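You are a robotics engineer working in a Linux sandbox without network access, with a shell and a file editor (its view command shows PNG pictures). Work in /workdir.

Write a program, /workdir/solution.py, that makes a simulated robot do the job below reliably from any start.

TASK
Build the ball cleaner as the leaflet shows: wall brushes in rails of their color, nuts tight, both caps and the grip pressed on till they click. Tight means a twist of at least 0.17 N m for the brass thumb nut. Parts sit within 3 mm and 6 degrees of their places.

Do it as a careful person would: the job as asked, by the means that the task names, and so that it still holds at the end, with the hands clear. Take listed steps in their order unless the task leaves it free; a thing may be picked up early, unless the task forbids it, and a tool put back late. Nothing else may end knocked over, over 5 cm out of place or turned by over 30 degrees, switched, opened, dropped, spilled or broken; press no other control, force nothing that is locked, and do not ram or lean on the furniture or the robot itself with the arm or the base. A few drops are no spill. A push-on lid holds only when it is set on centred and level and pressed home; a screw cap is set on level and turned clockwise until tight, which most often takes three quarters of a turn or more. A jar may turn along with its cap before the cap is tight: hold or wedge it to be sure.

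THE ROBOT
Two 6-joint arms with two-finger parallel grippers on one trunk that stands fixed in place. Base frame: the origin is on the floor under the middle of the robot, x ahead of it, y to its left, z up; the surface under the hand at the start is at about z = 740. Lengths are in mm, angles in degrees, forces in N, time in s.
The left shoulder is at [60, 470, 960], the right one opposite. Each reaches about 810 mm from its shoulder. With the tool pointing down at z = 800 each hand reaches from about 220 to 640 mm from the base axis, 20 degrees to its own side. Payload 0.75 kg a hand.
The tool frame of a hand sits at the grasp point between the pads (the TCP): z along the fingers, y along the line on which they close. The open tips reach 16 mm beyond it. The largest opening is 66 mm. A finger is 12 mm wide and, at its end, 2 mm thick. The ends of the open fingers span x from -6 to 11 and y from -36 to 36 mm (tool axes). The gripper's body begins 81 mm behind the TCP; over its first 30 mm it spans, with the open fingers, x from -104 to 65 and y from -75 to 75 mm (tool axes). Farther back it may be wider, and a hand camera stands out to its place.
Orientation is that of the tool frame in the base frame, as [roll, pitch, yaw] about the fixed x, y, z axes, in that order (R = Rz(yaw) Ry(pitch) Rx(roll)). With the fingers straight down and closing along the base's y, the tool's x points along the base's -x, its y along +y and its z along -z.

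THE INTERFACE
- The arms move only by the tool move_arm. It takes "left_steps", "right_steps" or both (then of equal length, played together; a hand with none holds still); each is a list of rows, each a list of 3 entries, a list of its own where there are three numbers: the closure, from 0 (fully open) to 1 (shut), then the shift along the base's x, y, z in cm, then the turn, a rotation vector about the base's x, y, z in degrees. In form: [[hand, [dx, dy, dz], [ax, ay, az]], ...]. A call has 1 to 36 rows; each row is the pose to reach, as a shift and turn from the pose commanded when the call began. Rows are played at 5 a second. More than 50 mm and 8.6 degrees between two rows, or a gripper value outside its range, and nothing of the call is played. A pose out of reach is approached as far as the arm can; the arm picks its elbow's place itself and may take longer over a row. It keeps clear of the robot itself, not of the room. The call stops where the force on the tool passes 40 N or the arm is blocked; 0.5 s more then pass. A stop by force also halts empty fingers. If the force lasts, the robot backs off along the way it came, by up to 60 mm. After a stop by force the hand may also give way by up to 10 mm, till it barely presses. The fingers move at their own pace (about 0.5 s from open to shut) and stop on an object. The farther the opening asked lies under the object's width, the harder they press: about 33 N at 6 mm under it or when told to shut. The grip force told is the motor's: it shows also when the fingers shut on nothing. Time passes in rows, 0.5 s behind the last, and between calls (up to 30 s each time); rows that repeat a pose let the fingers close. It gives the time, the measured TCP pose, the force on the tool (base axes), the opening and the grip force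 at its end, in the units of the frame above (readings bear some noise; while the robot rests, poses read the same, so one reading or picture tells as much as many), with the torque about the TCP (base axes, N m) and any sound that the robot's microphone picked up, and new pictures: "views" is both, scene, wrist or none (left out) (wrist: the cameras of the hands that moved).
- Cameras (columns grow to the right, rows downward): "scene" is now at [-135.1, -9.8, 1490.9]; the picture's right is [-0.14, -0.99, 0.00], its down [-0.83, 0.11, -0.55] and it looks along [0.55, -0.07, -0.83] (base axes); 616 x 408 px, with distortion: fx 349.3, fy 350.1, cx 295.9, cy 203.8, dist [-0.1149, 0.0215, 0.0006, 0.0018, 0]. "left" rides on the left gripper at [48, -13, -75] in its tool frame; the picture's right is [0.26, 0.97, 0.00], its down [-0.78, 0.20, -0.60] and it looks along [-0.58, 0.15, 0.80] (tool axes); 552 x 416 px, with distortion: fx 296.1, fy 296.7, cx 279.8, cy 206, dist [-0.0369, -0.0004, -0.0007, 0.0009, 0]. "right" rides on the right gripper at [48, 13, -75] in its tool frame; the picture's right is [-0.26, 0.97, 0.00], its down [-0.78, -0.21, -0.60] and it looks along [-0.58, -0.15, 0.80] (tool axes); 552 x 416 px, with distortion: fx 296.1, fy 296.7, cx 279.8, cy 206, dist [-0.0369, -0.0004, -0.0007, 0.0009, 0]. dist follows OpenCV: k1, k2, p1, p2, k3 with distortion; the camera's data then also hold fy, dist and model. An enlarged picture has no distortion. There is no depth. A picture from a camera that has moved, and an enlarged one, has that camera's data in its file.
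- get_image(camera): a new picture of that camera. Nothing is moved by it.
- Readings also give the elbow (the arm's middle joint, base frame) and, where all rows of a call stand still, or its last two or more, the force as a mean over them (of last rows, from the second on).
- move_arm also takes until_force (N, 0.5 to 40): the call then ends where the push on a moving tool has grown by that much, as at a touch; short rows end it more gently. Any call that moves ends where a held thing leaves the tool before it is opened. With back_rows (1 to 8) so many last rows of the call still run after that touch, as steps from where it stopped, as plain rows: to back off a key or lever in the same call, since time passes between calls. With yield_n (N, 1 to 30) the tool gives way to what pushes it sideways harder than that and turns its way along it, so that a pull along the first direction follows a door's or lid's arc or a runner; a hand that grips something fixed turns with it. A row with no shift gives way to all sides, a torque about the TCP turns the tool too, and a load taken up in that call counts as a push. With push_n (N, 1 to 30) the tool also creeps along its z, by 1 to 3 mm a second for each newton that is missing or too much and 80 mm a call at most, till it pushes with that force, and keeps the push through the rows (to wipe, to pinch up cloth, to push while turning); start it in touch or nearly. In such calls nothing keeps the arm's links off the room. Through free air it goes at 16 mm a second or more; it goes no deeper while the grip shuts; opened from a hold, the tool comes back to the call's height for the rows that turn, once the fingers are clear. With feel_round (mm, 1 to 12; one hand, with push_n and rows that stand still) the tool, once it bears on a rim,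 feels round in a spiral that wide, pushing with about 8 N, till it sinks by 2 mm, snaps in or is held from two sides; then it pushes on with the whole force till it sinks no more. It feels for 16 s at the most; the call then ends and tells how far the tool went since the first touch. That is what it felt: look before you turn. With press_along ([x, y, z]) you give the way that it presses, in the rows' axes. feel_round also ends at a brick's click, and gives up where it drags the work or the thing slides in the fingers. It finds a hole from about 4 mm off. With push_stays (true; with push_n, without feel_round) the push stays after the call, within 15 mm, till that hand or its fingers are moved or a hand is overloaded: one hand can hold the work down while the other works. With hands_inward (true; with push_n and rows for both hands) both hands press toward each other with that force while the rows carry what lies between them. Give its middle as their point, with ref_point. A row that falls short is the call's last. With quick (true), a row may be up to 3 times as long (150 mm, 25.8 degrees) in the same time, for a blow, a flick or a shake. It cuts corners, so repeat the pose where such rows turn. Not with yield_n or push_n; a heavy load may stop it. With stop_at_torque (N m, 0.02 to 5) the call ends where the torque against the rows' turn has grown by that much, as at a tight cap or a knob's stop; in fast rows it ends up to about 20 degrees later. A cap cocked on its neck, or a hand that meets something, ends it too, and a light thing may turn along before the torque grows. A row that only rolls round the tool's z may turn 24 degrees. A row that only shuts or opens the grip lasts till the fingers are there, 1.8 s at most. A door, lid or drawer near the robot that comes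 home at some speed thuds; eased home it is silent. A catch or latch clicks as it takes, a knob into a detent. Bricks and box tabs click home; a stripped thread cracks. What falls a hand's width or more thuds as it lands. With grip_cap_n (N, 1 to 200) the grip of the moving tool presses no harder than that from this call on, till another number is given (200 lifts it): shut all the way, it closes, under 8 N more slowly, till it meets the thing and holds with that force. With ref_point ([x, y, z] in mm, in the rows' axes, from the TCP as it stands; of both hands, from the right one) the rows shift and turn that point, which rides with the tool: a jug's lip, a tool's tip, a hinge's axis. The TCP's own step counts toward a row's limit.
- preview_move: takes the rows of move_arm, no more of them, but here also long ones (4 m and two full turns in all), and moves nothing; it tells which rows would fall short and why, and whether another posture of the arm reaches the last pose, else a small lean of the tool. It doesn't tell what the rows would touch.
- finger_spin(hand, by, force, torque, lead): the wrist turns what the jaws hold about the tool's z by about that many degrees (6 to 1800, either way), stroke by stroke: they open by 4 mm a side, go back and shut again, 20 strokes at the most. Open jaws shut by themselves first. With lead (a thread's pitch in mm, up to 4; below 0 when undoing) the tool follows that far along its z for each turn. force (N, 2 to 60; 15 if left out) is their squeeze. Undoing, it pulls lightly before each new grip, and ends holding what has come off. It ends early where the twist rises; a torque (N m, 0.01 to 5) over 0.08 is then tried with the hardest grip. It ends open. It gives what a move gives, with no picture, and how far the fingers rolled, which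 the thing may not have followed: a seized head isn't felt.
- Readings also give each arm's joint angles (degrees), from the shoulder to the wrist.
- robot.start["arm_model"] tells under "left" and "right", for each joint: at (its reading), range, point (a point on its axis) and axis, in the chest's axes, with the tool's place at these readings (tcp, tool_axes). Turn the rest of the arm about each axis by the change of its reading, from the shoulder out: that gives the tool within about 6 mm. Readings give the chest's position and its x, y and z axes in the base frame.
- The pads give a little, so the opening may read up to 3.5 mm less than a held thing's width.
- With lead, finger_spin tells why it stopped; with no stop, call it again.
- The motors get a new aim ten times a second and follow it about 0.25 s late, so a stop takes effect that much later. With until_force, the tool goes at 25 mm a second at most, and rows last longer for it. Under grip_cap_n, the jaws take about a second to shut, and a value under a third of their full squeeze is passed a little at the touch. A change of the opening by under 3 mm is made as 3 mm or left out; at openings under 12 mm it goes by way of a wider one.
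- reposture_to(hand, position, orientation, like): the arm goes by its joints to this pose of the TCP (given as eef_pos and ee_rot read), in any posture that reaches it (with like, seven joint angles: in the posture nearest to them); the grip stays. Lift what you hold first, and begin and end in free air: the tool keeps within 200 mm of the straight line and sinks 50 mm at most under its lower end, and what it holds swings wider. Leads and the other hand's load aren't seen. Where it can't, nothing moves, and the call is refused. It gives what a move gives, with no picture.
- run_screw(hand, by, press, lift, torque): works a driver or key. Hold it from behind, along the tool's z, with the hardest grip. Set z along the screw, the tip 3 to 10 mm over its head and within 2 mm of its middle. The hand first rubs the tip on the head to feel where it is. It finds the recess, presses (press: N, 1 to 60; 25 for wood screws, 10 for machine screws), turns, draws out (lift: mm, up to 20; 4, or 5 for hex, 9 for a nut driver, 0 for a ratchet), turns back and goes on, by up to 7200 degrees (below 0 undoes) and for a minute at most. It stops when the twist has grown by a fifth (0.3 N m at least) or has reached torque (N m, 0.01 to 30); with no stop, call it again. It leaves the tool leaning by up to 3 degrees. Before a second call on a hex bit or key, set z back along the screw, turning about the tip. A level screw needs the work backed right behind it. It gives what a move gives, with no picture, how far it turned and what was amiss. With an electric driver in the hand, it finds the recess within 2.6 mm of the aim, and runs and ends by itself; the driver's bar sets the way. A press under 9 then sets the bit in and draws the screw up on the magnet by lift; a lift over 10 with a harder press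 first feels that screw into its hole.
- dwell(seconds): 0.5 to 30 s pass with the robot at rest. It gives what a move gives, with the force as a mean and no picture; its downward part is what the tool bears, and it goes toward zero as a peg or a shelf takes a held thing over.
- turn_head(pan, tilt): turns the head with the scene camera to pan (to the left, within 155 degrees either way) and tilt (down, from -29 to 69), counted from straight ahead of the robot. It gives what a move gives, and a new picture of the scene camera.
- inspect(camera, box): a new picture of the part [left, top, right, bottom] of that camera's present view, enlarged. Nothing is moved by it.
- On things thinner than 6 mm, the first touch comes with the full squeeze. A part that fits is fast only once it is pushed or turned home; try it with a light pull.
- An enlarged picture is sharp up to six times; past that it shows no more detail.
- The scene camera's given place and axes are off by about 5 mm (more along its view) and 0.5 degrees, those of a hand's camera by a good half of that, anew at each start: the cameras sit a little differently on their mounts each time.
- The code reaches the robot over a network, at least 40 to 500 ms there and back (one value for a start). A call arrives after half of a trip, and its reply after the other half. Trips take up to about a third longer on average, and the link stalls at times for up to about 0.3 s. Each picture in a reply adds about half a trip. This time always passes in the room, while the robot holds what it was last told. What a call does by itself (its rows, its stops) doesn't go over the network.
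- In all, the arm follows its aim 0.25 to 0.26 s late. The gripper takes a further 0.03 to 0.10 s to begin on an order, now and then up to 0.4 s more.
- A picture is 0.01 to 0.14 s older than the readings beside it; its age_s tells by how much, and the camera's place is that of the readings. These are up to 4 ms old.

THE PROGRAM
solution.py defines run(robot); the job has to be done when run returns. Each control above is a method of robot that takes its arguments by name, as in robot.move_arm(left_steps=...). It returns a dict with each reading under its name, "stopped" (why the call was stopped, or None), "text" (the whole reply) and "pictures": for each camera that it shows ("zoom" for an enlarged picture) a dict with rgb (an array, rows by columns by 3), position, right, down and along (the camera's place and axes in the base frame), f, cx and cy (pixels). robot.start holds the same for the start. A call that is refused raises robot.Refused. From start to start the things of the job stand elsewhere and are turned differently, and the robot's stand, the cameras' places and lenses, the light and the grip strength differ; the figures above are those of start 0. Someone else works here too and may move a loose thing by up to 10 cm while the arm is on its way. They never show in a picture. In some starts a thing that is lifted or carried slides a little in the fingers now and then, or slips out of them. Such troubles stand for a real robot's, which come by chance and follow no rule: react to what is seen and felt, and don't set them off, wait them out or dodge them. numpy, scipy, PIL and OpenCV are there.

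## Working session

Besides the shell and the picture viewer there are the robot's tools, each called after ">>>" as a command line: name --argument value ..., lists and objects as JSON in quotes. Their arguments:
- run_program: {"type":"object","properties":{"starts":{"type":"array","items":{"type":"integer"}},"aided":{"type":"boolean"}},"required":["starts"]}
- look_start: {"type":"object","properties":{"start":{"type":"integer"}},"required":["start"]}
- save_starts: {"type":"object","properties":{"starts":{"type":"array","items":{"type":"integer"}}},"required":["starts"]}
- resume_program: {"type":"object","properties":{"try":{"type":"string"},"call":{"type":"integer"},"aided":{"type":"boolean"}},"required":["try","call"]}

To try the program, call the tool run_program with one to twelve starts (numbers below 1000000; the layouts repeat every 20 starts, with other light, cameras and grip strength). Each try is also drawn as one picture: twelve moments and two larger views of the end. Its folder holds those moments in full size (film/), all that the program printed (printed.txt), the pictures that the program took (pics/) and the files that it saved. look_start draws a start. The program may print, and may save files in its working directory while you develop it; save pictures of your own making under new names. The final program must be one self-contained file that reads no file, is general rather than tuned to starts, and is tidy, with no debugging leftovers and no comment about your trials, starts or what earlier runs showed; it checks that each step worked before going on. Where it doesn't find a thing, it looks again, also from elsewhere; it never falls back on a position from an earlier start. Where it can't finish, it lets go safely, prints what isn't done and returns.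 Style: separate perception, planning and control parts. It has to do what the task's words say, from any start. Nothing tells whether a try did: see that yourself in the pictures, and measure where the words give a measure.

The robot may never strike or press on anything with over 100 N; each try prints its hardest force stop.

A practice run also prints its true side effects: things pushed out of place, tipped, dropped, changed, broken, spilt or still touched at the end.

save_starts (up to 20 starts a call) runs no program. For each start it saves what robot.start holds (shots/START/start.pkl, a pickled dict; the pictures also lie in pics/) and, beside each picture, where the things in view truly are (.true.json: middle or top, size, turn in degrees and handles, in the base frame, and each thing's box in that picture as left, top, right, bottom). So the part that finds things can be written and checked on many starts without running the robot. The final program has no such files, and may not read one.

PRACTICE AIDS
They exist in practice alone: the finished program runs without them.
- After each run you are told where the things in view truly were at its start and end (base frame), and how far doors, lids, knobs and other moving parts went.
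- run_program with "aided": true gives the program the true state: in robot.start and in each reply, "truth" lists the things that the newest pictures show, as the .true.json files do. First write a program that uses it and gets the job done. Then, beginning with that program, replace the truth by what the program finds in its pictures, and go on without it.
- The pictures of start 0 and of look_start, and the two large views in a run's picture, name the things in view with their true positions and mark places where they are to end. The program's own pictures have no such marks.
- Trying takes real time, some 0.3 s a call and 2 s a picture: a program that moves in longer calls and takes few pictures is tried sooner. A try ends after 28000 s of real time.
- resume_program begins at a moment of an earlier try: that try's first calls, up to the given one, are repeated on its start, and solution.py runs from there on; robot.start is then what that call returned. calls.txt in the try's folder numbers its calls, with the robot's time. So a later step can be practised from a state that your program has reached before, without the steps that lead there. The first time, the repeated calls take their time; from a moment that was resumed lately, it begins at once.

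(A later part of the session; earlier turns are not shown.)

```bash
cd /workdir && cat src/f_control.py src/g_skills.py
```

```text
# =============================================================================
# Control: moving two soft arms
# =============================================================================


class Arm:
    """One arm: its readings, its estimated tool and camera, and the aim that its motors hold.

    A joint sags from its aim and rests anywhere within a friction band, so the aim has to lead it.
    Each move also scatters a little, so where the aim lies is learnt over several moves.
    """

    BAND = np.array([0.27, 0.58, 0.33, 0.09, 0.07, 0.25])
    SCATTER = 0.12
    SAG = np.array([0, 0.23, 0.2, 1.3, 1.3, 0]) / 100
    STIFFNESS = np.array([1.35, 3.9, 3.8, 0.8, 1.0, 0.25])
    READ_STIFFNESS = np.array([1.5, 2.0, 2.0, 0.45, 0.45, 0.25])
    REACH = 588.0

    def __init__(self, side, start, belief):
        self.side, self.sign = side, 1 if side == "left" else -1
        chest = pose(start["chest position"], np.transpose(start["chest axes"]))
        self.chain = Chain(start["arm_model"][side], chest)
        self.shoulder = self.chain.points[1]
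        self.linkage = Linkage(belief, self.chain, self.chain.rest)
        self.read(start)
        self.tool = Frame(belief, self.linkage, np.eye(4), spread(1.5, 1.5, 2, 0.5, 0.5, 0.5))
        mount = inverse(self.reading) @ Picture(start["pictures"][side]).read
        self.camera = Frame(belief, self.tool, mount, spread(3, 3, 3, 0.4, 0.4, 0.4))
        self.opening = self.width
        self.lose_aim()

    def read(self, reply):
        def value(name):
            return np.array(reply[f"{self.side}_{name}"], float)

        self.reading = pose(value("eef_pos"), Rotation.from_euler("xyz", value("ee_rot"), True).as_matrix())
        self.force, self.torque = value("force"), value("torque")
        self.width, self.squeeze = float(value("grip_width")), float(value("gripper_force"))
        rounded_joints = value("joint angles")[Chain.JOINTS]
        joints = self.chain.solve(self.reading, rounded_joints)
        self.joints = rounded_joints if joints is None else joints
        self.linkage.read(self.joints)

    def lose_aim(self):
        """Guesses the aim anew after the robot has changed it by itself."""
        self.aim, self.unsure = self.joints + self.slack(), np.full(6, 0.4 ** 2)

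    def learn_aim(self, moved, lead):
        """Takes in a free move: each joint that slid trails the aim by its lead."""
        slid = (np.abs(moved) > 0.1) & (np.abs(lead) > 0.01)
        slack = np.where(slid, lead, np.clip(self.aim - self.joints, -self.BAND, self.BAND))
        self.unsure = self.unsure + (0.02 + 0.01 * np.linalg.norm(moved[:5])) ** 2
        gain = self.unsure / (self.unsure + self.SCATTER ** 2)
        self.aim = self.aim + gain * (self.joints + slack - self.aim)
        self.unsure *= 1 - gain * slid

    def tool_at(self, joints):
        return self.chain.links(self.linkage.true_joints(joints))[0] @ self.tool.local

    def stretch(self, goal):
        """How far the wrist is from the shoulder with the tool at this pose."""
        return np.linalg.norm(apply(goal, (0, 0, -200)) - self.shoulder)

    def posture(self, goal, near=None):
        """Joint readings that put the tool truly at this pose, or None."""
        joints = self.linkage.solve(goal @ inverse(self.tool.local), self.chain.guess(goal) if near is None else near)
        if near is None and joints is not None:
            joints[5] = wrap(joints[5])
        low, high = self.chain.limits.T
        margin = 1 if near is None else -1
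        return joints if joints is not None and np.all((joints > low + margin) & (joints < high - margin)) else None

    def line(self, goal, start=None, partly=False):
        """Postures along a straight way of the tool from a posture to a pose, or `partly` as far as it goes."""
        way = [self.joints if start is None else start]
        first = self.tool_at(way[0])
        twist = pose_twist(inverse(first) @ goal)
        count = int(max(np.linalg.norm(twist[:3]) / 12, np.linalg.norm(twist[3:]) / 8)) + 1
        for share in np.arange(1, count + 1) / count:
            joints = self.posture(first @ twist_pose(share * twist), way[-1])
            if joints is None and not partly:
                raise Mishap(f"the {self.side} arm cannot reach {goal[:3, 3].round()}")
            way.append(way[-1] if joints is None else joints)
        return way

    def effort(self, way, speed):
        """How many rows each stretch of a way needs at a speed in mm for each row."""
        tools = [self.chain.links(joints)[0] for joints in way]
        steps = np.array([pose_twist(inverse(a) @ b) for a, b in zip(tools, tools[1:])])
        return np.maximum(np.linalg.norm(steps[:, :3], axis=1) / speed,
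                          np.linalg.norm(steps[:, 3:], axis=1) / min(7.0, speed / 2.5)) + 1e-6

    def paced(self, way, speed):
        """One posture for each row, starting and ending gently."""
        rows = np.r_[0, np.cumsum(self.effort(way, speed))]
        count = int(np.ceil(rows[-1] + 1.5))
        paces = np.minimum(1, np.minimum(np.arange(count) + 1, np.arange(count)[::-1] + 0.5) / 2)
        marks = np.cumsum(paces) / paces.sum() * rows[-1]
        return np.column_stack([np.interp(marks, rows, column) for column in np.transpose(way)])

    def leading(self, postures):
        """The aims that draw the joints through these postures against their friction."""
        aims, lead, resting = [], np.zeros(6), self.joints
        for joints in postures:
            moving = np.abs(joints - resting) > 0.05
            lead = np.where(moving, np.sign(joints - resting) * self.BAND, lead)
            resting = np.where(moving, joints, resting)
            aims.append(joints + lead)
        return aims

    def straining(self, force):
        """How far the aim must lie beyond the joints to push with a force."""
        tool, points, axes = self.chain.links(self.joints)
        bend = np.cross(axes, tool[:3, 3] - points) @ force / 1000 / self.STIFFNESS
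        return bend + np.clip(bend, -self.BAND, self.BAND)

    def slack(self):
        """How far the aim lies from the joints, as the force reading tells."""
        points, axes = self.chain.links(self.joints)[1:]
        torques = np.r_[np.cross(axes, points[4] - points)[:3] @ self.force / 1000, axes[3:] @ self.torque]
        return -torques / self.READ_STIFFNESS

    def rows(self, aims):
        """The aims as rows of move_arm."""
        start, *tools = (self.chain.links(aim - self.SAG * self.chain.levers(aim))[0] for aim in [self.aim, *aims])
        return [[float(np.clip(1 - self.opening / OPEN, 0, 1)), ((tool - start)[:3, 3] / 10).tolist(),
                 turn_vector(tool[:3, :3] @ start[:3, :3].T).tolist()] for tool in tools]

    def lumps(self):
        """The arm and the hand as lumps that can hide things, with their poses."""
        points = self.chain.links(self.joints)[1]
        cube = np.array(np.meshgrid(*[(-1, 1)] * 3)).reshape(3, -1).T
        limbs = [(Wedge(np.vstack([points[a] + 38 * cube, points[b] + 38 * cube])), np.eye(4))
                 for a, b in ((1, 2), (2, 4))]
        return limbs + [(lump, self.tool.pose) for lump in PALM]


class Body:
    """The robot's controls; every reply updates both arms and the count of parts that clicked home."""

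    def __init__(self, robot, belief):
        self.robot = robot
        self.left, self.right = self.arms = [Arm(side, robot.start, belief) for side in ("left", "right")]
        self.clicks = 0

    def call(self, control, **arguments):
        reply = getattr(self.robot, control)(**arguments)
        if "left_eef_pos" in reply:
            for arm in self.arms:
                arm.read(reply)
        heard = str(reply.get("heard"))
        self.clicks += heard.count("snap") + heard.count("click") - heard.count("pop")
        return reply

    def play(self, tracks, **limits):
        """Plays a list of aims for each arm; returns why they were stopped, or None."""
        length = max(len(aims) for aims in tracks.values())
        tracks = {arm: list(aims) + [aims[-1]] * (length - len(aims)) for arm, aims in tracks.items()}
        first, stopped = 0, None
        while first < length and not stopped:
            last = min(length, first + 36)
            while any(np.abs(aims[last - 1] - arm.aim)[[0, 5]].sum() > 160 for arm, aims in tracks.items()):
                last -= 1
            reply = self.call("move_arm", **{f"{arm.side}_steps": arm.rows(aims[first:last])
                                             for arm, aims in tracks.items()}, **limits)
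            stopped = reply["stopped"] or ("out of reach" if "out of reach" in reply["text"] else None)
            for arm, aims in tracks.items():
                arm.aim = aims[last - 1]
                if stopped:
                    arm.lose_aim()
            first = last
        return stopped

    def follow(self, ways, speed, free=True):
        """Draws the arms along ways of postures, through `free` air or not; returns why they were stopped."""
        tracks = {arm: arm.leading(arm.paced(way, speed)) for arm, way in ways.items()}
        before = {arm: arm.joints for arm in ways}
        stopped = self.play(tracks)
        if free and not stopped:
            for arm, way in ways.items():
                arm.learn_aim(arm.joints - before[arm], tracks[arm][-1] - way[-1])
        return stopped

    def strain(self, arm, aim):
        """Eases the aim of an arm that bears on something to a new one."""
        return self.play({arm: [*np.linspace(arm.aim, aim, 5)[1:], aim]})

    def grip(self, arm, opening):
        """Opens or shuts a hand that stands still."""
        arm.opening = min(opening, OPEN)
        self.play({arm: [arm.aim] * 3})


# =============================================================================
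# Control: moves that are guided by pictures
# =============================================================================

# Sideways offsets at which a part is tried on its seat, one after another.
PROBES = [(0, 0)] * 3 + [polar(0.6 + 0.08 * i, 137.5 * i) for i in range(15)]
PRESS_FORCES = (10, 17, 23, 28, 33)
NUT_TORQUE = 0.25
NEAREST_AIM = 222.0


class Skills:
    """Carrying, taking, setting in, pressing and screwing, on top of the arms and the scene."""

    def __init__(self, body, scene):
        self.body, self.scene = body, scene

    def held(self, arm):
        return next((thing for thing in self.scene.things if thing.parent is arm.tool), None)

    def holder(self, part):
        return next((arm for arm in self.body.arms if part.parent is arm.tool), None)

    def outline(self, arm):
        """Points of the fingertips and of what they hold, in the tool's frame."""
        tips = np.array([(3, side * (arm.width / 2 + 3), 17) for side in (-1, 1)])
        part = self.held(arm)
        return tips if part is None else np.vstack([tips, apply(inverse(arm.tool.pose), part.corners)])

    def raised(self, arm, goal, lowest):
        """A pose over `goal` with all of the hand's load above a height, drawn in to stay in reach."""
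        goal = lifted(goal, max(0, lowest - apply(goal, self.outline(arm))[:, 2].min()))
        while arm.stretch(goal) > arm.REACH:
            inward = (arm.shoulder - apply(goal, (0, 0, -200))) * (1, 1, 0)
            goal = pose(3 * inward / np.linalg.norm(inward)) @ goal
        return goal

    def route(self, arm, goal):
        """Postures that take the hand up, over all that stands on its way, and down to a pose."""
        end = arm.posture(goal)
        if end is None:
            raise Mishap(f"the {arm.side} arm cannot reach {goal[:3, 3].round()}")
        swept = np.vstack([apply(arm.tool_at(joints), self.outline(arm))
                           for joints in np.linspace(arm.joints, end, 20)])
        top = self.scene.table.pose[2, 3]
        for thing in self.scene.things:
            corners = thing.corners
            near = np.all((swept > corners.min(0) - 45)[:, :2] & (swept < corners.max(0) + 45)[:, :2], axis=1)
            if near.any() and thing.parent is not arm.tool:
                top = max(top, corners[:, 2].max())
        rise = arm.line(self.raised(arm, arm.tool.pose, top + 22), partly=True)
        sink = arm.line(self.raised(arm, goal, top + 22), end, partly=True)[::-1]
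        return rise + list(np.linspace(rise[-1], sink[0], 16)[1:-1]) + sink

    def parking(self, arms):
        """Ways to the side of the table for those of some arms that are not there."""
        goals = {arm: hand_pose((340, arm.sign * 540, 960)) for arm in arms}
        return {arm: self.route(arm, goal) for arm, goal in goals.items()
                if np.linalg.norm((arm.tool.pose - goal)[:3, 3]) > 60}

    def move(self, ways, speed=32, free=True):
        """Follows ways, and checks that nothing stopped the arms and that they still hold their loads."""
        stopped = self.body.follow(ways, speed, free) if ways else None
        for arm in ways:
            part = self.held(arm)
            if part is not None and arm.width < part.grasp.width - 6:
                part.parent = None
                raise Mishap(f"the {part.name} slipped out of the fingers")
        if stopped:
            raise Mishap(f"a move was stopped: {stopped}")

    def park(self):
        self.move(self.parking(self.body.arms))

    def travel(self, arm, goal):
        """Takes a hand to a pose, with the other one out of its way."""
        ways = self.parking([other for other in self.body.arms if other is not arm])
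        if arm.sign * goal[1, 3] < 120:
            self.move(ways)
            ways = {}
        self.move({arm: self.route(arm, goal), **ways})

    def settle(self, arm, goal, within=1.0, tries=3):
        """Goes straight to a pose and trims until the fingertips and their load are there within some mm."""
        points = self.outline(arm)
        for _ in range(tries):
            miss = apply(goal, points) - apply(arm.tool.pose, points)
            if np.linalg.norm(miss * (1, 1, 0.4), axis=1).max() < within:
                return
            self.move({arm: arm.line(goal)}, 12)
            if (arm.tool.pose - goal)[2, 3] > 3 and arm.force[2] > 9:
                arm.lose_aim()
                raise Mishap("something is in the way")

    def rise(self, arm, height):
        self.move({arm: arm.line(self.raised(arm, lifted(arm.tool.pose, height), 0), partly=True)}, 12)

    def look(self, arm, *things):
        """Measures things, and first what they stand on; large loads are seen from the head as well."""
        shots, load = [self.scene.hand_shot(arm)], self.held(arm)
        if load in things and np.ptp(load.corners, axis=0).max() > 140:
            shots.append(self.scene.zoom(np.vstack([thing.corners for thing in things])))
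        riders = [rider for rider in self.scene.things if rider.parent in things and rider.parent.name == "rotor"]
        order = list(dict.fromkeys([thing.root for thing in things] + riders + list(things)))
        seen = [{thing: self.scene.measure(shot, thing) for thing in order} for shot in shots]
        if not any(view[things[-1]] for view in seen) and any(view[things[-1]] is False for view in seen):
            raise Mishap(f"the {things[-1].name} is not where it was")

    def approach(self, arm, thing, grasp, opening):
        """Brings the fingers just over a thing, looking at it on the way."""
        arm.opening = opening
        above = min(thing.model.high[2] - grasp.spot[2], 14) + 12
        self.travel(arm, lifted(thing.pose @ grasp.tool, above + 25))
        self.look(arm, thing)
        self.settle(arm, lifted(thing.pose @ grasp.tool, above), 1.5)
        self.look(arm, thing)

    def pinch(self, arm, thing, grasp):
        """Shuts the fingers on a thing."""
        self.approach(arm, thing, grasp, grasp.opening)
        self.settle(arm, thing.pose @ grasp.tool, 1.2)
        self.body.grip(arm, 0)
        thing.root.loosen(standing(1.5, 0.5))
        thing.grasp = grasp
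        if abs(arm.width + 1.3 - grasp.width) > 4:
            raise Mishap(f"the fingers missed the {thing.name}")

    def take(self, arm, part, grasp):
        """Takes a part and lifts it straight up, off what holds it."""
        self.pinch(arm, part, grasp)
        part.ride_on(arm.tool)
        to_part = adjoint(grasp.frame)
        part.doubt, part.fast = to_part @ spread(3, 0.3, 3, 1, 6, 2) @ to_part.T, False
        part.loosen(to_part @ spread(0.7, 3, 0.7, 3, 1.5, 3 if grasp.flat else 1) @ to_part.T)
        off = pose_twist(inverse(grasp.frame) @ grasp.tool @ part.local @ grasp.frame)
        fixed = [1, 3, 5] if grasp.flat else [1, 3]
        part.constrain(adjoint(inverse(grasp.frame))[fixed], -off[fixed], [0.25, 0.7, 1.0][:len(fixed)])
        arm.unsure += 0.15 ** 2
        self.rise(arm, 28)
        self.look(arm, part)

    def lower(self, arm, part, place, aside=(0, 0)):
        """Lowers a held part in short steps, so that it never bears hard on anything; returns its height."""
        lowest = place.leave - 3
        while True:
            height = max(place.height_of(part) - 7, lowest)
            self.move({arm: arm.line(place.tool_for(part, height, aside))}, 5, free=False)
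            if place.height_of(part) > height + 2.2 or height == lowest:
                return place.height_of(part)

    def insert(self, arm, part, place):
        """Brings a held part over its seat and down into it; where it catches, it is lifted and tried anew."""
        self.travel(arm, place.tool_for(part, place.entry + 22))
        part.loosen(0.03 * part.doubt)
        self.look(arm, place.base, part)
        height = place.entry
        for count, aside in enumerate(PROBES):
            if count % 3 == 0:
                self.move({arm: arm.line(place.tool_for(part, height + 6))}, 12)
                part.loosen(0.03 * part.doubt if count else 0)
                self.look(arm, place.base, part)
            self.move({arm: arm.line(place.tool_for(part, height + 2.5, aside))}, 12)
            height = min(self.lower(arm, part, place, aside), place.entry + 3)
            if height < place.leave + 2.5:
                return
        raise Mishap(f"the {part.name} does not go in")

    def set_down(self, arm, part, place):
        """Stands a held part on the table."""
        self.travel(arm, place.tool_for(part, 25))
        self.look(arm, part)
        self.settle(arm, place.tool_for(part, 7), 1.5)
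        self.lower(arm, part, place)
        self.release(arm, part, place)
        part.doubt = standing(4, 3 if part.period else 0.01)

    def back_off(self, arm, thing):
        """Opens the fingers round a thing, rises clear of it and looks at it."""
        self.body.grip(arm, thing.grasp.width + 8)
        self.rise(arm, min(thing.model.high[2] - thing.grasp.spot[2], 20) + 25)
        self.look(arm, thing)

    def release(self, arm, part, place):
        """Lets go of a part at a place, and measures how it sits."""
        yaw = 2 if part.period else 0.01
        part.put(place.base, place.seat, spread(0.7, 0.7, 2, 1, 1, yaw))
        part.doubt = spread(2, 2, 4 + place.leave / 2, 3, 3, 2.5 * yaw)
        part.root.loosen(standing(0.7, 0.3))
        self.back_off(arm, part)
        part.doubt = spread(0.5, 0.5, 0.5, 2, 2, 4 * yaw)

    def press(self, arm, part, poke):
        """Pushes on the top of a part with shut fingers, harder and harder, until it clicks."""
        clicks = self.body.clicks
        self.approach(arm, part, poke, 0)
        touch = part.pose @ poke.tool
        self.settle(arm, lifted(touch, 4), 0.8)
        self.move({arm: arm.line(lifted(touch, -2))}, 5, free=False)
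        for force in PRESS_FORCES:
            posture = arm.line(lifted(touch, (arm.tool.pose - touch)[2, 3]))[-1]
            if self.body.clicks > clicks or self.body.strain(arm, posture + arm.straining((0, 0, -force))):
                break
        self.body.strain(arm, arm.joints)
        part.loosen(spread(0.5, 0.5, 3, 1, 1, 0.01))
        part.root.loosen(standing(0.7, 0.3))
        self.rise(arm, 25)

    def screw(self, arm):
        """Runs a pinched nut down its stud; tells whether it got tight."""
        for _ in range(5):
            reply = self.body.call("finger_spin", hand=arm.side, by=1080, force=15, torque=NUT_TORQUE, lead=1.0)
            arm.lose_aim()
            arm.opening = arm.width
            if reply["stopped"] or "tight" in reply["text"] or "twist" in reply["text"]:
                return True
        return False

    def draw(self, arm, tool):
        """Draws what the fingers pinch to a pose, leading it by as much as it lags, and lets the arm go slack."""
        lag = np.zeros(6)
        for _ in range(4):
            aims = [joints + lag for joints in arm.paced(arm.line(tool), 12)]
            aims = [aim for aim in aims if arm.chain.links(aim)[0][0, 3] > NEAREST_AIM]
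            if not aims or self.body.play({arm: aims}) or np.linalg.norm((arm.tool.pose - tool)[:2, 3]) < 5:
                break
            lag = 0.9 * (arm.aim - arm.joints)
        self.body.strain(arm, arm.joints)

    def drag(self, arm, tub, grasp, goal):
        """Slides the tub over the table."""
        self.pinch(arm, tub, grasp)
        self.draw(arm, goal @ grasp.tool)
        moved = inverse(tub.parent.pose) @ arm.tool.pose @ inverse(grasp.tool)
        tub.put(tub.parent, upright(*moved[:2, 3], 0, yaw_of(moved)), standing(8, 6))
        self.back_off(arm, tub)
```

```bash
cd /workdir && cat src/h_job.py dev/harness.py dev/common.py dev/x8.py dev/ed.py build.sh
```

```text
# =============================================================================
# The job: the leaflet's steps, each checked and tried again where needed
# =============================================================================

HEAD_ANGLES = [(0, 46), (14, 54), (-14, 54), (0, 38)]


class Job:
    TRIES = 6

    def __init__(self, robot):
        belief = Belief()
        self.body = Body(robot, belief)
        self.scene = Scene(self.body, belief)
        self.planner = Planner(self.body.arms, self.scene)
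        self.skills = Skills(self.body, self.scene)
        self.fitted = []

    def look_round(self, suspects=()):
        """Finds the kit with the arms out of the way, from more sides as long as something is missing."""
        self.skills.park()
        for pan, tilt in HEAD_ANGLES:
            self.scene.turn_head(pan, tilt)
            self.scene.survey(suspects)
            if not self.scene.missing:
                return

    def recover(self, thing):
        """Gets the hands clear after a mishap, and makes sure where a thing is."""
        for arm in self.body.arms:
            if not self.skills.held(arm) and arm.opening < arm.width - 1:
                self.body.grip(arm, arm.width + 10)
        self.look_round([thing])

    def persist(self, action, thing, *arguments):
        """Does something with a thing, and tries it again after a mishap."""
        mishap = None
        for _ in range(self.TRIES):
            try:
                if mishap or not thing.parent:
                    self.recover(thing)
                if not thing.parent:
                    raise Halt(f"the {thing.name} is nowhere to be seen")
                return action(thing, *arguments)
            except Mishap as trouble:
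                print(f"Trouble: {trouble}.")
                mishap = trouble
        raise Halt(mishap)

    def fetch(self, tub):
        """Draws the tub to the workplace: by its wall, and the last bit by its post."""
        goal = self.scene.table.pose @ WORKPLACE
        if np.linalg.norm((tub.pose - goal)[:2, 3]) > 80:
            arm, grasp = self.planner.hold(tub, TUB_BY_WALL)
            self.skills.drag(arm, tub, grasp, goal)
        for _ in range(2):
            if np.linalg.norm((tub.pose - goal)[:2, 3]) > 12:
                arm, grasp = self.planner.hold(tub, TUB_BY_POST)
                self.skills.drag(arm, tub, grasp, pose(goal[:3, 3], tub.pose[:3, :3]))

    def carry(self, part, step):
        """Takes a part to its seat, or to a stop on the way there."""
        arm = self.skills.holder(part)
        if arm is None:
            arm, grasp = self.planner.pick(part, step)
            self.skills.take(arm, part, grasp)
        place = self.planner.place(arm, part, step)
        if place.base is self.scene.table:
            self.skills.set_down(arm, part, place)
            return
        self.skills.insert(arm, part, place)
        if step.finish == "screwed":
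            part.fast = self.skills.screw(arm)
        self.skills.release(arm, part, place)

    def press_home(self, part):
        """Presses a part on, and any other one that has come off meanwhile; tells whether all clicked."""
        pressed = [part] + [other for other, step in self.fitted if step.finish == "pressed"][::-1]
        for target in pressed[:1] + pressed:
            if self.body.clicks < len(pressed):
                arm, poke = self.planner.hold(target, pokes(target))
                self.skills.press(arm, target, poke)
        return self.body.clicks >= len(pressed)

    def fit(self, part, step):
        """Does what is still to do for a step."""
        for _ in range(3):
            if not self.planner.sits(part, step):
                self.carry(part, step)
        if not self.planner.sits(part, step):
            raise Mishap(f"the {part.name} does not sit right")
        if step.finish == "pressed":
            if not self.press_home(part):
                raise Mishap(f"the {part.name} does not click")
            part.put(part.parent, step.seats[0], spread(0.5, 0.5, 1, 1, 1, 0.01))
            part.fast = True

    def do(self, step):
        spare = [part for part in self.scene.kit
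                 if part.name == step.part and all(part is not other for other, _ in self.fitted)]
        part = max(spare, key=lambda part: part.pose[0, 3] if part.parent else 0)
        self.persist(self.fit, part, step)
        self.fitted.append((part, step))

    def prepare(self):
        for arm in self.body.arms:
            self.scene.calibrate(arm, Picture(self.body.robot.start["pictures"][arm.side]))
        self.look_round()
        self.persist(self.fetch, self.scene.tub)

    def build(self):
        self.prepare()
        for step in LEAFLET:
            self.do(step)
        self.skills.park()


def run(robot):
    Job(robot).build()
# ---- development harness ----
import pickle, os, sys, time as _time, json, traceback
np.set_printoptions(precision=2, suppress=True, linewidth=170)
LOG = []
CAP = [1e9]
class TimeUp(Exception): pass
class Recorder:
    def __init__(s, robot):
        s._r = robot; s.start = robot.start; s.Refused = robot.Refused; s.n = 0; s.time = robot.start.get('time'); s.truth = robot.start.get('truth')
    def __getattr__(s, name):
        def f(**kw):
            if s.time > CAP[0]: raise TimeUp()
            r = getattr(s._r, name)(**kw); s.n += 1; s.time = r.get('time', s.time); s.truth = r.get('truth', s.truth)
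            LOG.append(dict(n=s.n, name=name, args=kw, reply={k: ({c: {a: b for a, b in p.items() if a != 'rgb'} for c, p in v.items()} if k == 'pictures' else v) for k, v in r.items()}))
            extra = [l for l in r['text'].splitlines() if not l.startswith(('time', 'left_', 'right_', 'chest', 'head', 'left joints', 'right joints', 'stops so far'))]
            if name not in ('inspect', 'get_image', 'turn_head') and (extra or r['stopped']): say('   >>', name, r['stopped'], '||', ' | '.join(extra)[:700])
            return r
        return f
REC = None
_out = []
def say(*a):
    _out.append(f"[{REC.n} {REC.time}] " + ' '.join(str(x) for x in a))
def overlay(pic, members, T, bl, col, im=None, scale=2):
    if im is None: im = cv2.resize(np.ascontiguousarray(pic.rgb[:, :, ::-1]), None, fx=scale, fy=scale, interpolation=cv2.INTER_CUBIC)
    o = Outline(pic, members, T, bl, limit=1500)
    if len(o):
        for u, v in pic.project(apply(T, o.points)):
            cv2.circle(im, (int(((u + .5) * scale - .5) * 4), int(((v + .5) * scale - .5) * 4)), 4, col, -1, cv2.LINE_AA, 2)
    return im
_match = Scene.match
_ims = {}
FITS = []
def match(self, shot, frame, members, blockers, least, doubt=None):
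    t0 = _time.process_time()
    prior = frame.seen_from(shot.camera)[0]
    f = _match(self, shot, frame, members, blockers, least, doubt)
    name = getattr(frame, 'name', 'fingers'); cam = 'scene' if shot.camera is self.head else [a.side for a in self.body.arms if a.camera is shot.camera][0]
    tw = pose_twist(inverse(prior) @ f.pose)
    say(f"  fit {cam} {name}{'+' if len(members) > 1 else ''} share {f.share:.2f} n {f.count} twist {tw.round(1)} {_time.process_time() - t0:.1f}s", '' if f.share >= least else 'REJECTED')
    key = f"{REC.n:03d}_{cam}"
    im = overlay(shot.picture, members, f.pose, blockers, ((255, 0, 255) if len(members) > 1 else (0, 255, 255)) if f.share >= least else (0, 0, 255), _ims.get(key))
    _ims.clear(); _ims[key] = im
    cv2.imwrite(f"o_{key}.jpg", im, [cv2.IMWRITE_JPEG_QUALITY, 88])
    FITS.append(dict(n=REC.n, cam=cam, name=name, pose=f.pose, cov=f.cov, share=f.share, joints={a.side: a.joints for a in self.body.arms}, aim={a.side: a.aim for a in self.body.arms}, width={a.side: a.width for a in self.body.arms}, world=frame.pose, campose=shot.camera.pose, group=len(members)))
    return f
Scene.match = match
def truth_pose(t):
    yaw = t['yaw'] + 90; c = np.array(t['centre'], float); n = t['name']
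    name = {'ball cleaner tub': 'tub', 'round floor brush': 'floor brush', 'paddle rotor': 'rotor', 'teal bushing': 'bushing', 'ball cleaner lid': 'lid', 'crank arm': 'crank', 'brass thumb nut': 'nut', 'green port cap': 'port cap', 'black shaft cap': 'shaft cap', 'red crank grip': 'grip'}.get(n, n)
    if 'grip' in n: name = 'grip'
    if name not in KINDS: return None, None
    m = KINDS[name].model; mid = (m.low + m.high) / 2
    if name == 'rotor': mid = np.array([-10.2, 0, 44])
    T = upright(0, 0, 0, yaw); T[:3, 3] = c - apply(T, mid)
    return name, T
def dev_run(robot, main):
    global REC
    REC = Recorder(robot)
    try: main(REC)
    except TimeUp: say('TIME UP')
    except BaseException as e:
        say('EXC', traceback.format_exc()[-1500:]); print(traceback.format_exc()[-600:])
    finally:
        pickle.dump(dict(log=LOG, fits=FITS, start={k: v for k, v in robot.start.items() if k != 'pictures'}), open('log.pkl', 'wb'))
        open('say.txt', 'w').write('\n'.join(_out) + '\n')
_follow = Body.follow
def follow(self, ways, speed, free=True):
    r = _follow(self, ways, speed, free)
    for a, w in ways.items():
        say(f"move {a.side[0]} by {(a.tool_at(w[-1]) - a.tool_at(w[0]))[:3,3].round(1)} off {(a.tool.pose - a.tool_at(w[-1]))[:3,3].round(1)} Fz {a.force[2]} w {a.width}" + ('' if free else ' C'))
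    return r
Body.follow = follow
_grip = Body.grip
def grip(self, a, opening):
    _grip(self, a, opening); say('grip', a.side, a.opening, '->', a.width, a.squeeze, a.force)
Body.grip = grip
_strain = Body.strain
def strain(self, a, aim):
    r = _strain(self, a, aim); say('  strain', a.tool.pose[:3, 3].round(1), 'F', a.force, 'T', a.torque, 'w', a.width, 'clicks', self.clicks); return r
Body.strain = strain
def truths():
    out = []
    for t in REC.truth or []:
        n, T = truth_pose(t)
        if n: out.append((n, T, t))
    return out
def say_truth(scene, *names):
    T = truths(); tub = [p for n, p, _ in T if n == 'tub']
    for n, p, t in T:
        if n in names:
            q = inverse(tub[0]) @ p if tub and n != 'tub' else p
            if n == 'tub' or not tub or np.linalg.norm(q[:2, 3]) < 130: say('   TRUTH', n, q[:3, 3].round(1), round(yaw_of(q), 1), {k: v for k, v in t.items() if k not in ('name', 'centre', 'yaw', 'box', 'camera')})
_lower = Skills.lower
def lower(self, arm, part, place, aside=(0, 0)):
    say('  before lower', pose_twist(inverse(place.pose) @ part.pose).round(1), 'aside', np.round(aside, 1))
    h = _lower(self, arm, part, place, aside)
    say('  LOWERED', part.name, pose_twist(inverse(place.pose) @ part.pose).round(1), 'F', arm.force)
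    return h
Skills.lower = lower
_pinch = Skills.pinch
def pinch(self, arm, part, grasp):
    say('===== PINCH', part.name, arm.side, np.round(grasp.spot), grasp.yaw, grasp.lean, 'at', part.pose[:3, 3].round())
    _pinch(self, arm, part, grasp)
Skills.pinch = pinch
_take = Skills.take
def take(self, arm, part, grasp):
    _take(self, arm, part, grasp); say('  in hand', pose_twist(grasp.tool @ part.local).round(1))
Skills.take = take
_release = Skills.release
def release(self, arm, part, place):
    try: _release(self, arm, part, place)
    finally:
        say('  RELEASED', part.name, pose_twist(inverse(place.seat) @ part.local).round(1)); say_truth(self.scene, part.name, 'rotor' if place.base is not part.root else '')
Skills.release = release
_press = Skills.press
def press(self, arm, part, poke):
    say('===== PRESS', part.name, arm.side, poke.yaw, poke.lean, 'touch', (part.pose @ poke.tool)[:3, 3].round(1))
    _press(self, arm, part, poke)
Skills.press = press
_drag = Skills.drag
def drag(self, arm, tub, grasp, goal):
    _drag(self, arm, tub, grasp, goal); say('  DRAGGED', tub.pose[:3, 3].round(1), round(yaw_of(tub.pose), 1)); say_truth(self.scene, 'tub')
Skills.drag = drag
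_survey = Scene.survey
def survey(self, suspects=()):
    t0 = _time.process_time(); _survey(self, suspects)
    say('SURVEY', f'{_time.process_time() - t0:.0f}s', 'missing', [t.name for t in self.missing], '; '.join(f"{t.name} {t.pose[:3, 3].round()} {yaw_of(t.pose):.0f}" for t in self.things if not t.rides_on(self.tub)))
Scene.survey = survey
_mishap = Mishap.__init__
def mishap(self, *a):
    _mishap(self, *a); say('MISHAP', *a)
Mishap.__init__ = mishap
def checkpoint(name, job):
    body, scene = job.body, job.scene; ov = scene.overview; owners = scene.belief.owners
    snap = dict(n=REC.n + OFFSET, cov=scene.belief.cov, white=scene.white, overview={k: v for k, v in vars(ov).items() if k in ('focal', 'centre', 'dist', 'read', 'size')}, clicks=body.clicks,
        fitted=[owners.index(p) for p, _ in job.fitted],
        owners=[dict(kind=type(o).__name__, name=getattr(o, 'name', None), local=getattr(o, 'local', None), parent=owners.index(o.parent) if getattr(o, 'parent', None) else None, errors=getattr(o, 'errors', None),
                     extra={k: (tuple(v) if k == 'grasp' and v is not None else v) for k, v in vars(o).items() if k not in ('belief', 'parent', 'local', 'slot', 'name', 'model', 'period', 'chain', 'joints', 'errors', '_pose')}) for o in owners],
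        arms=[dict(aim=a.aim, opening=a.opening, chain=dict(vars(a.chain))) for a in body.arms])
    pickle.dump(snap, open(f'ck_{snap["n"]:03d}_{name.replace(" ", "_")}.pkl', 'wb'))
    say('CHECKPOINT', name, 'call', snap['n'])
_do = Job.do
def do(self, step):
    _do(self, step); checkpoint(step.part, self)
Job.do = do
OFFSET = 0
def restore(robot, path):
    global OFFSET
    snap = pickle.load(open(path, 'rb')); OFFSET = snap['n']
    st0 = pickle.load(open('/workdir/shots/0/start.pkl', 'rb'))
    robot.start = {**st0, **{k: v for k, v in robot.start.items() if k != 'pictures'}}
    job = Job(robot); body, scene = job.body, job.scene; belief = scene.belief
    for a, d in zip(body.arms, snap['arms']): vars(a.chain).update(d['chain']); a.read(robot.start); a.aim, a.opening = d['aim'], d['opening']; a.unsure = np.full(6, .02)
    for o, d in zip(belief.owners, snap['owners']):
        if d['kind'] == 'Linkage': o.errors = d['errors']; o._pose = None
        else:
            o.local = d['local']; o.parent = belief.owners[d['parent']] if d['parent'] is not None else None; vars(o).update(d['extra'])
            if getattr(o, 'grasp', None) is not None: o.grasp = Grasp(*o.grasp)
    belief.cov = snap['cov']; scene.white = snap['white']; scene.overview = Picture.__new__(Picture); vars(scene.overview).update(snap['overview'])
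    body.clicks = snap['clicks']; job.fitted = [(belief.owners[i], steps(belief.owners[i].name)[0]) for i in snap['fitted']]
    return job
def layout(robot):
    d = [np.abs(np.array(pickle.load(open(f'/workdir/shots/{i}/start.pkl', 'rb'))['left_eef_pos']) - robot.start['left_eef_pos']).sum() for i in range(20)]
    return int(np.argmin(d))
def steps(*names):
    return [next(s for s in LEAFLET if s.part == n) for n in names]
def finish(job):
    job.skills.park(); tub = job.scene.tub; job.scene.measure(job.scene.zoom(np.vstack([tub.corners, tub.corners + 50 * UP])), tub); say_truth(job.scene, *KIT)
def run(robot): dev_run(robot, main)
K = [0]
_insert = Skills.insert
def insert(self, arm, part, place):
    self.place = place; self.part = part
    if part.name in ('nut', 'grip', 'port cap', 'shaft cap'):
        keep = PROBES[:]; del PROBES[9:]
        try: _insert(self, arm, part, place._replace(leave=place.leave - 1))
        except Mishap as m:
            if 'does not go in' not in str(m): raise
            for i in range(6):
                off = inverse(place.pose) @ part.pose
                if np.linalg.norm(off[:2, 3]) < 0.7: break
                self.move({arm: arm.line(place.tool_for(part, off[2, 3] + 3))}, 12)
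                self.move({arm: arm.line(place.tool_for(part, off[2, 3] - 1))}, 5, free=False)
        finally: PROBES[:] = keep
        self.look(arm, place.base, part); say('  seen at', pose_twist(inverse(place.pose) @ part.pose).round(1)); say_truth(self.scene, part.name)
    else: _insert(self, arm, part, place)
Skills.insert = insert
def tell(self, arm, tag):
    say('  spun', tag, pose_twist(inverse(self.place.pose) @ self.part.pose).round(1), 'F', arm.force, 'T', arm.torque, 'w', arm.width, 'J7', arm.joints[5].round())
    self.scene.hand_shot(arm); say_truth(self.scene, 'nut')
def own(self, arm):
    s = np.sign(arm.chain.forward(arm.joints)[1][5, 5]); e = np.eye(6)[5]; step = 20
    for stroke in range(7):
        self.move({arm: arm.line(lifted(arm.tool.pose, -2))}, 5, free=False)
        for half in range(2):
            span = min(150, 155 - s * arm.aim[5])
            if span < 20: break
            try: stopped = self.body.play({arm: [arm.aim + e * s * a for a in np.linspace(0, span, int(span / step) + 2)[1:]]}, stop_at_torque=0.22)
            except self.body.robot.Refused as r: say('REFUSED', r); step = 8; continue
            tell(self, arm, f'own {stroke} {span:.0f} {stopped}')
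            if stopped:
                for more in (0.5, 0.5, 0.5):
                    self.body.play({arm: [arm.aim + e * s * more] * 4}); say('   more', arm.torque, arm.joints[5].round(2), arm.aim[5].round(2))
                return True
        self.body.strain(arm, arm.joints); self.body.grip(arm, 33)
        span = s * arm.aim[5] + 145
        self.body.play({arm: [arm.aim - e * s * a for a in np.linspace(0, span, int(span / step) + 2)[1:]]})
        self.body.grip(arm, 0)
        if arm.width < 15: return False
    return False
def screw(self, arm):
    if K[0] in (2, 3, 9): return own(self, arm)
    args = {0: dict(force=15, lead=1.0), 1: dict(force=15, lead=1.0), 4: dict(force=15), 5: dict(force=25, lead=1.25)}[K[0]]
    for i in range(5):
        reply = self.body.call("finger_spin", hand=arm.side, by=720, torque=NUT_TORQUE, **args)
        arm.lose_aim(); arm.opening = arm.width
        tell(self, arm, args)
        if reply["stopped"] or "tight" in reply["text"] or "twist" in reply["text"]: return True
    return False
Skills.screw = screw
Job.TRIES = 2
def main(robot):
    k = K[0] = layout(robot); job = Job(robot); say('layout', k); CAP[0] = 500
    job.prepare(); checkpoint('drag', job)
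    A = ['seal ring', 'lid', 'nut', 'port cap', 'nut']; B = ['floor brush', 'rotor', 'seal ring', 'lid', 'bushing', 'crank', 'shaft cap', 'grip']
    C = ['floor brush'] + ['red wall brush', 'blue wall brush'] * 2 + ['seal ring', 'lid', 'port cap']
    todo = A if k < 6 else B if k < 9 else ['seal ring', 'lid', 'port cap', 'nut', 'nut'] if k == 9 else C
    for step in steps(*todo):
        try: job.do(step)
        except Halt as h:
            say('HALT', h)
            if step.part not in ('nut', 'port cap', 'shaft cap') or any(job.skills.held(a) for a in job.body.arms): break
    finish(job)
def edit(p, *pairs):
    s=open(p).read()
    for a,b in pairs:
        assert s.count(a)==1,(p,a,s.count(a))
        s=s.replace(a,b)
    open(p,'w').write(s)
def between(p,a,b=None):
    s=open(p).read(); i=s.index(a); return s[i:s.index(b,i)] if b else s[i:]
#!/bin/bash
# build.sh [dev script]: concatenates the sources into solution.py
cd /workdir
if [ -n "$1" ]; then cat src/*.py dev/harness.py dev/common.py "$@" > solution.py; else cat src/*.py > solution.py; fi
python3 -m py_compile solution.py
```

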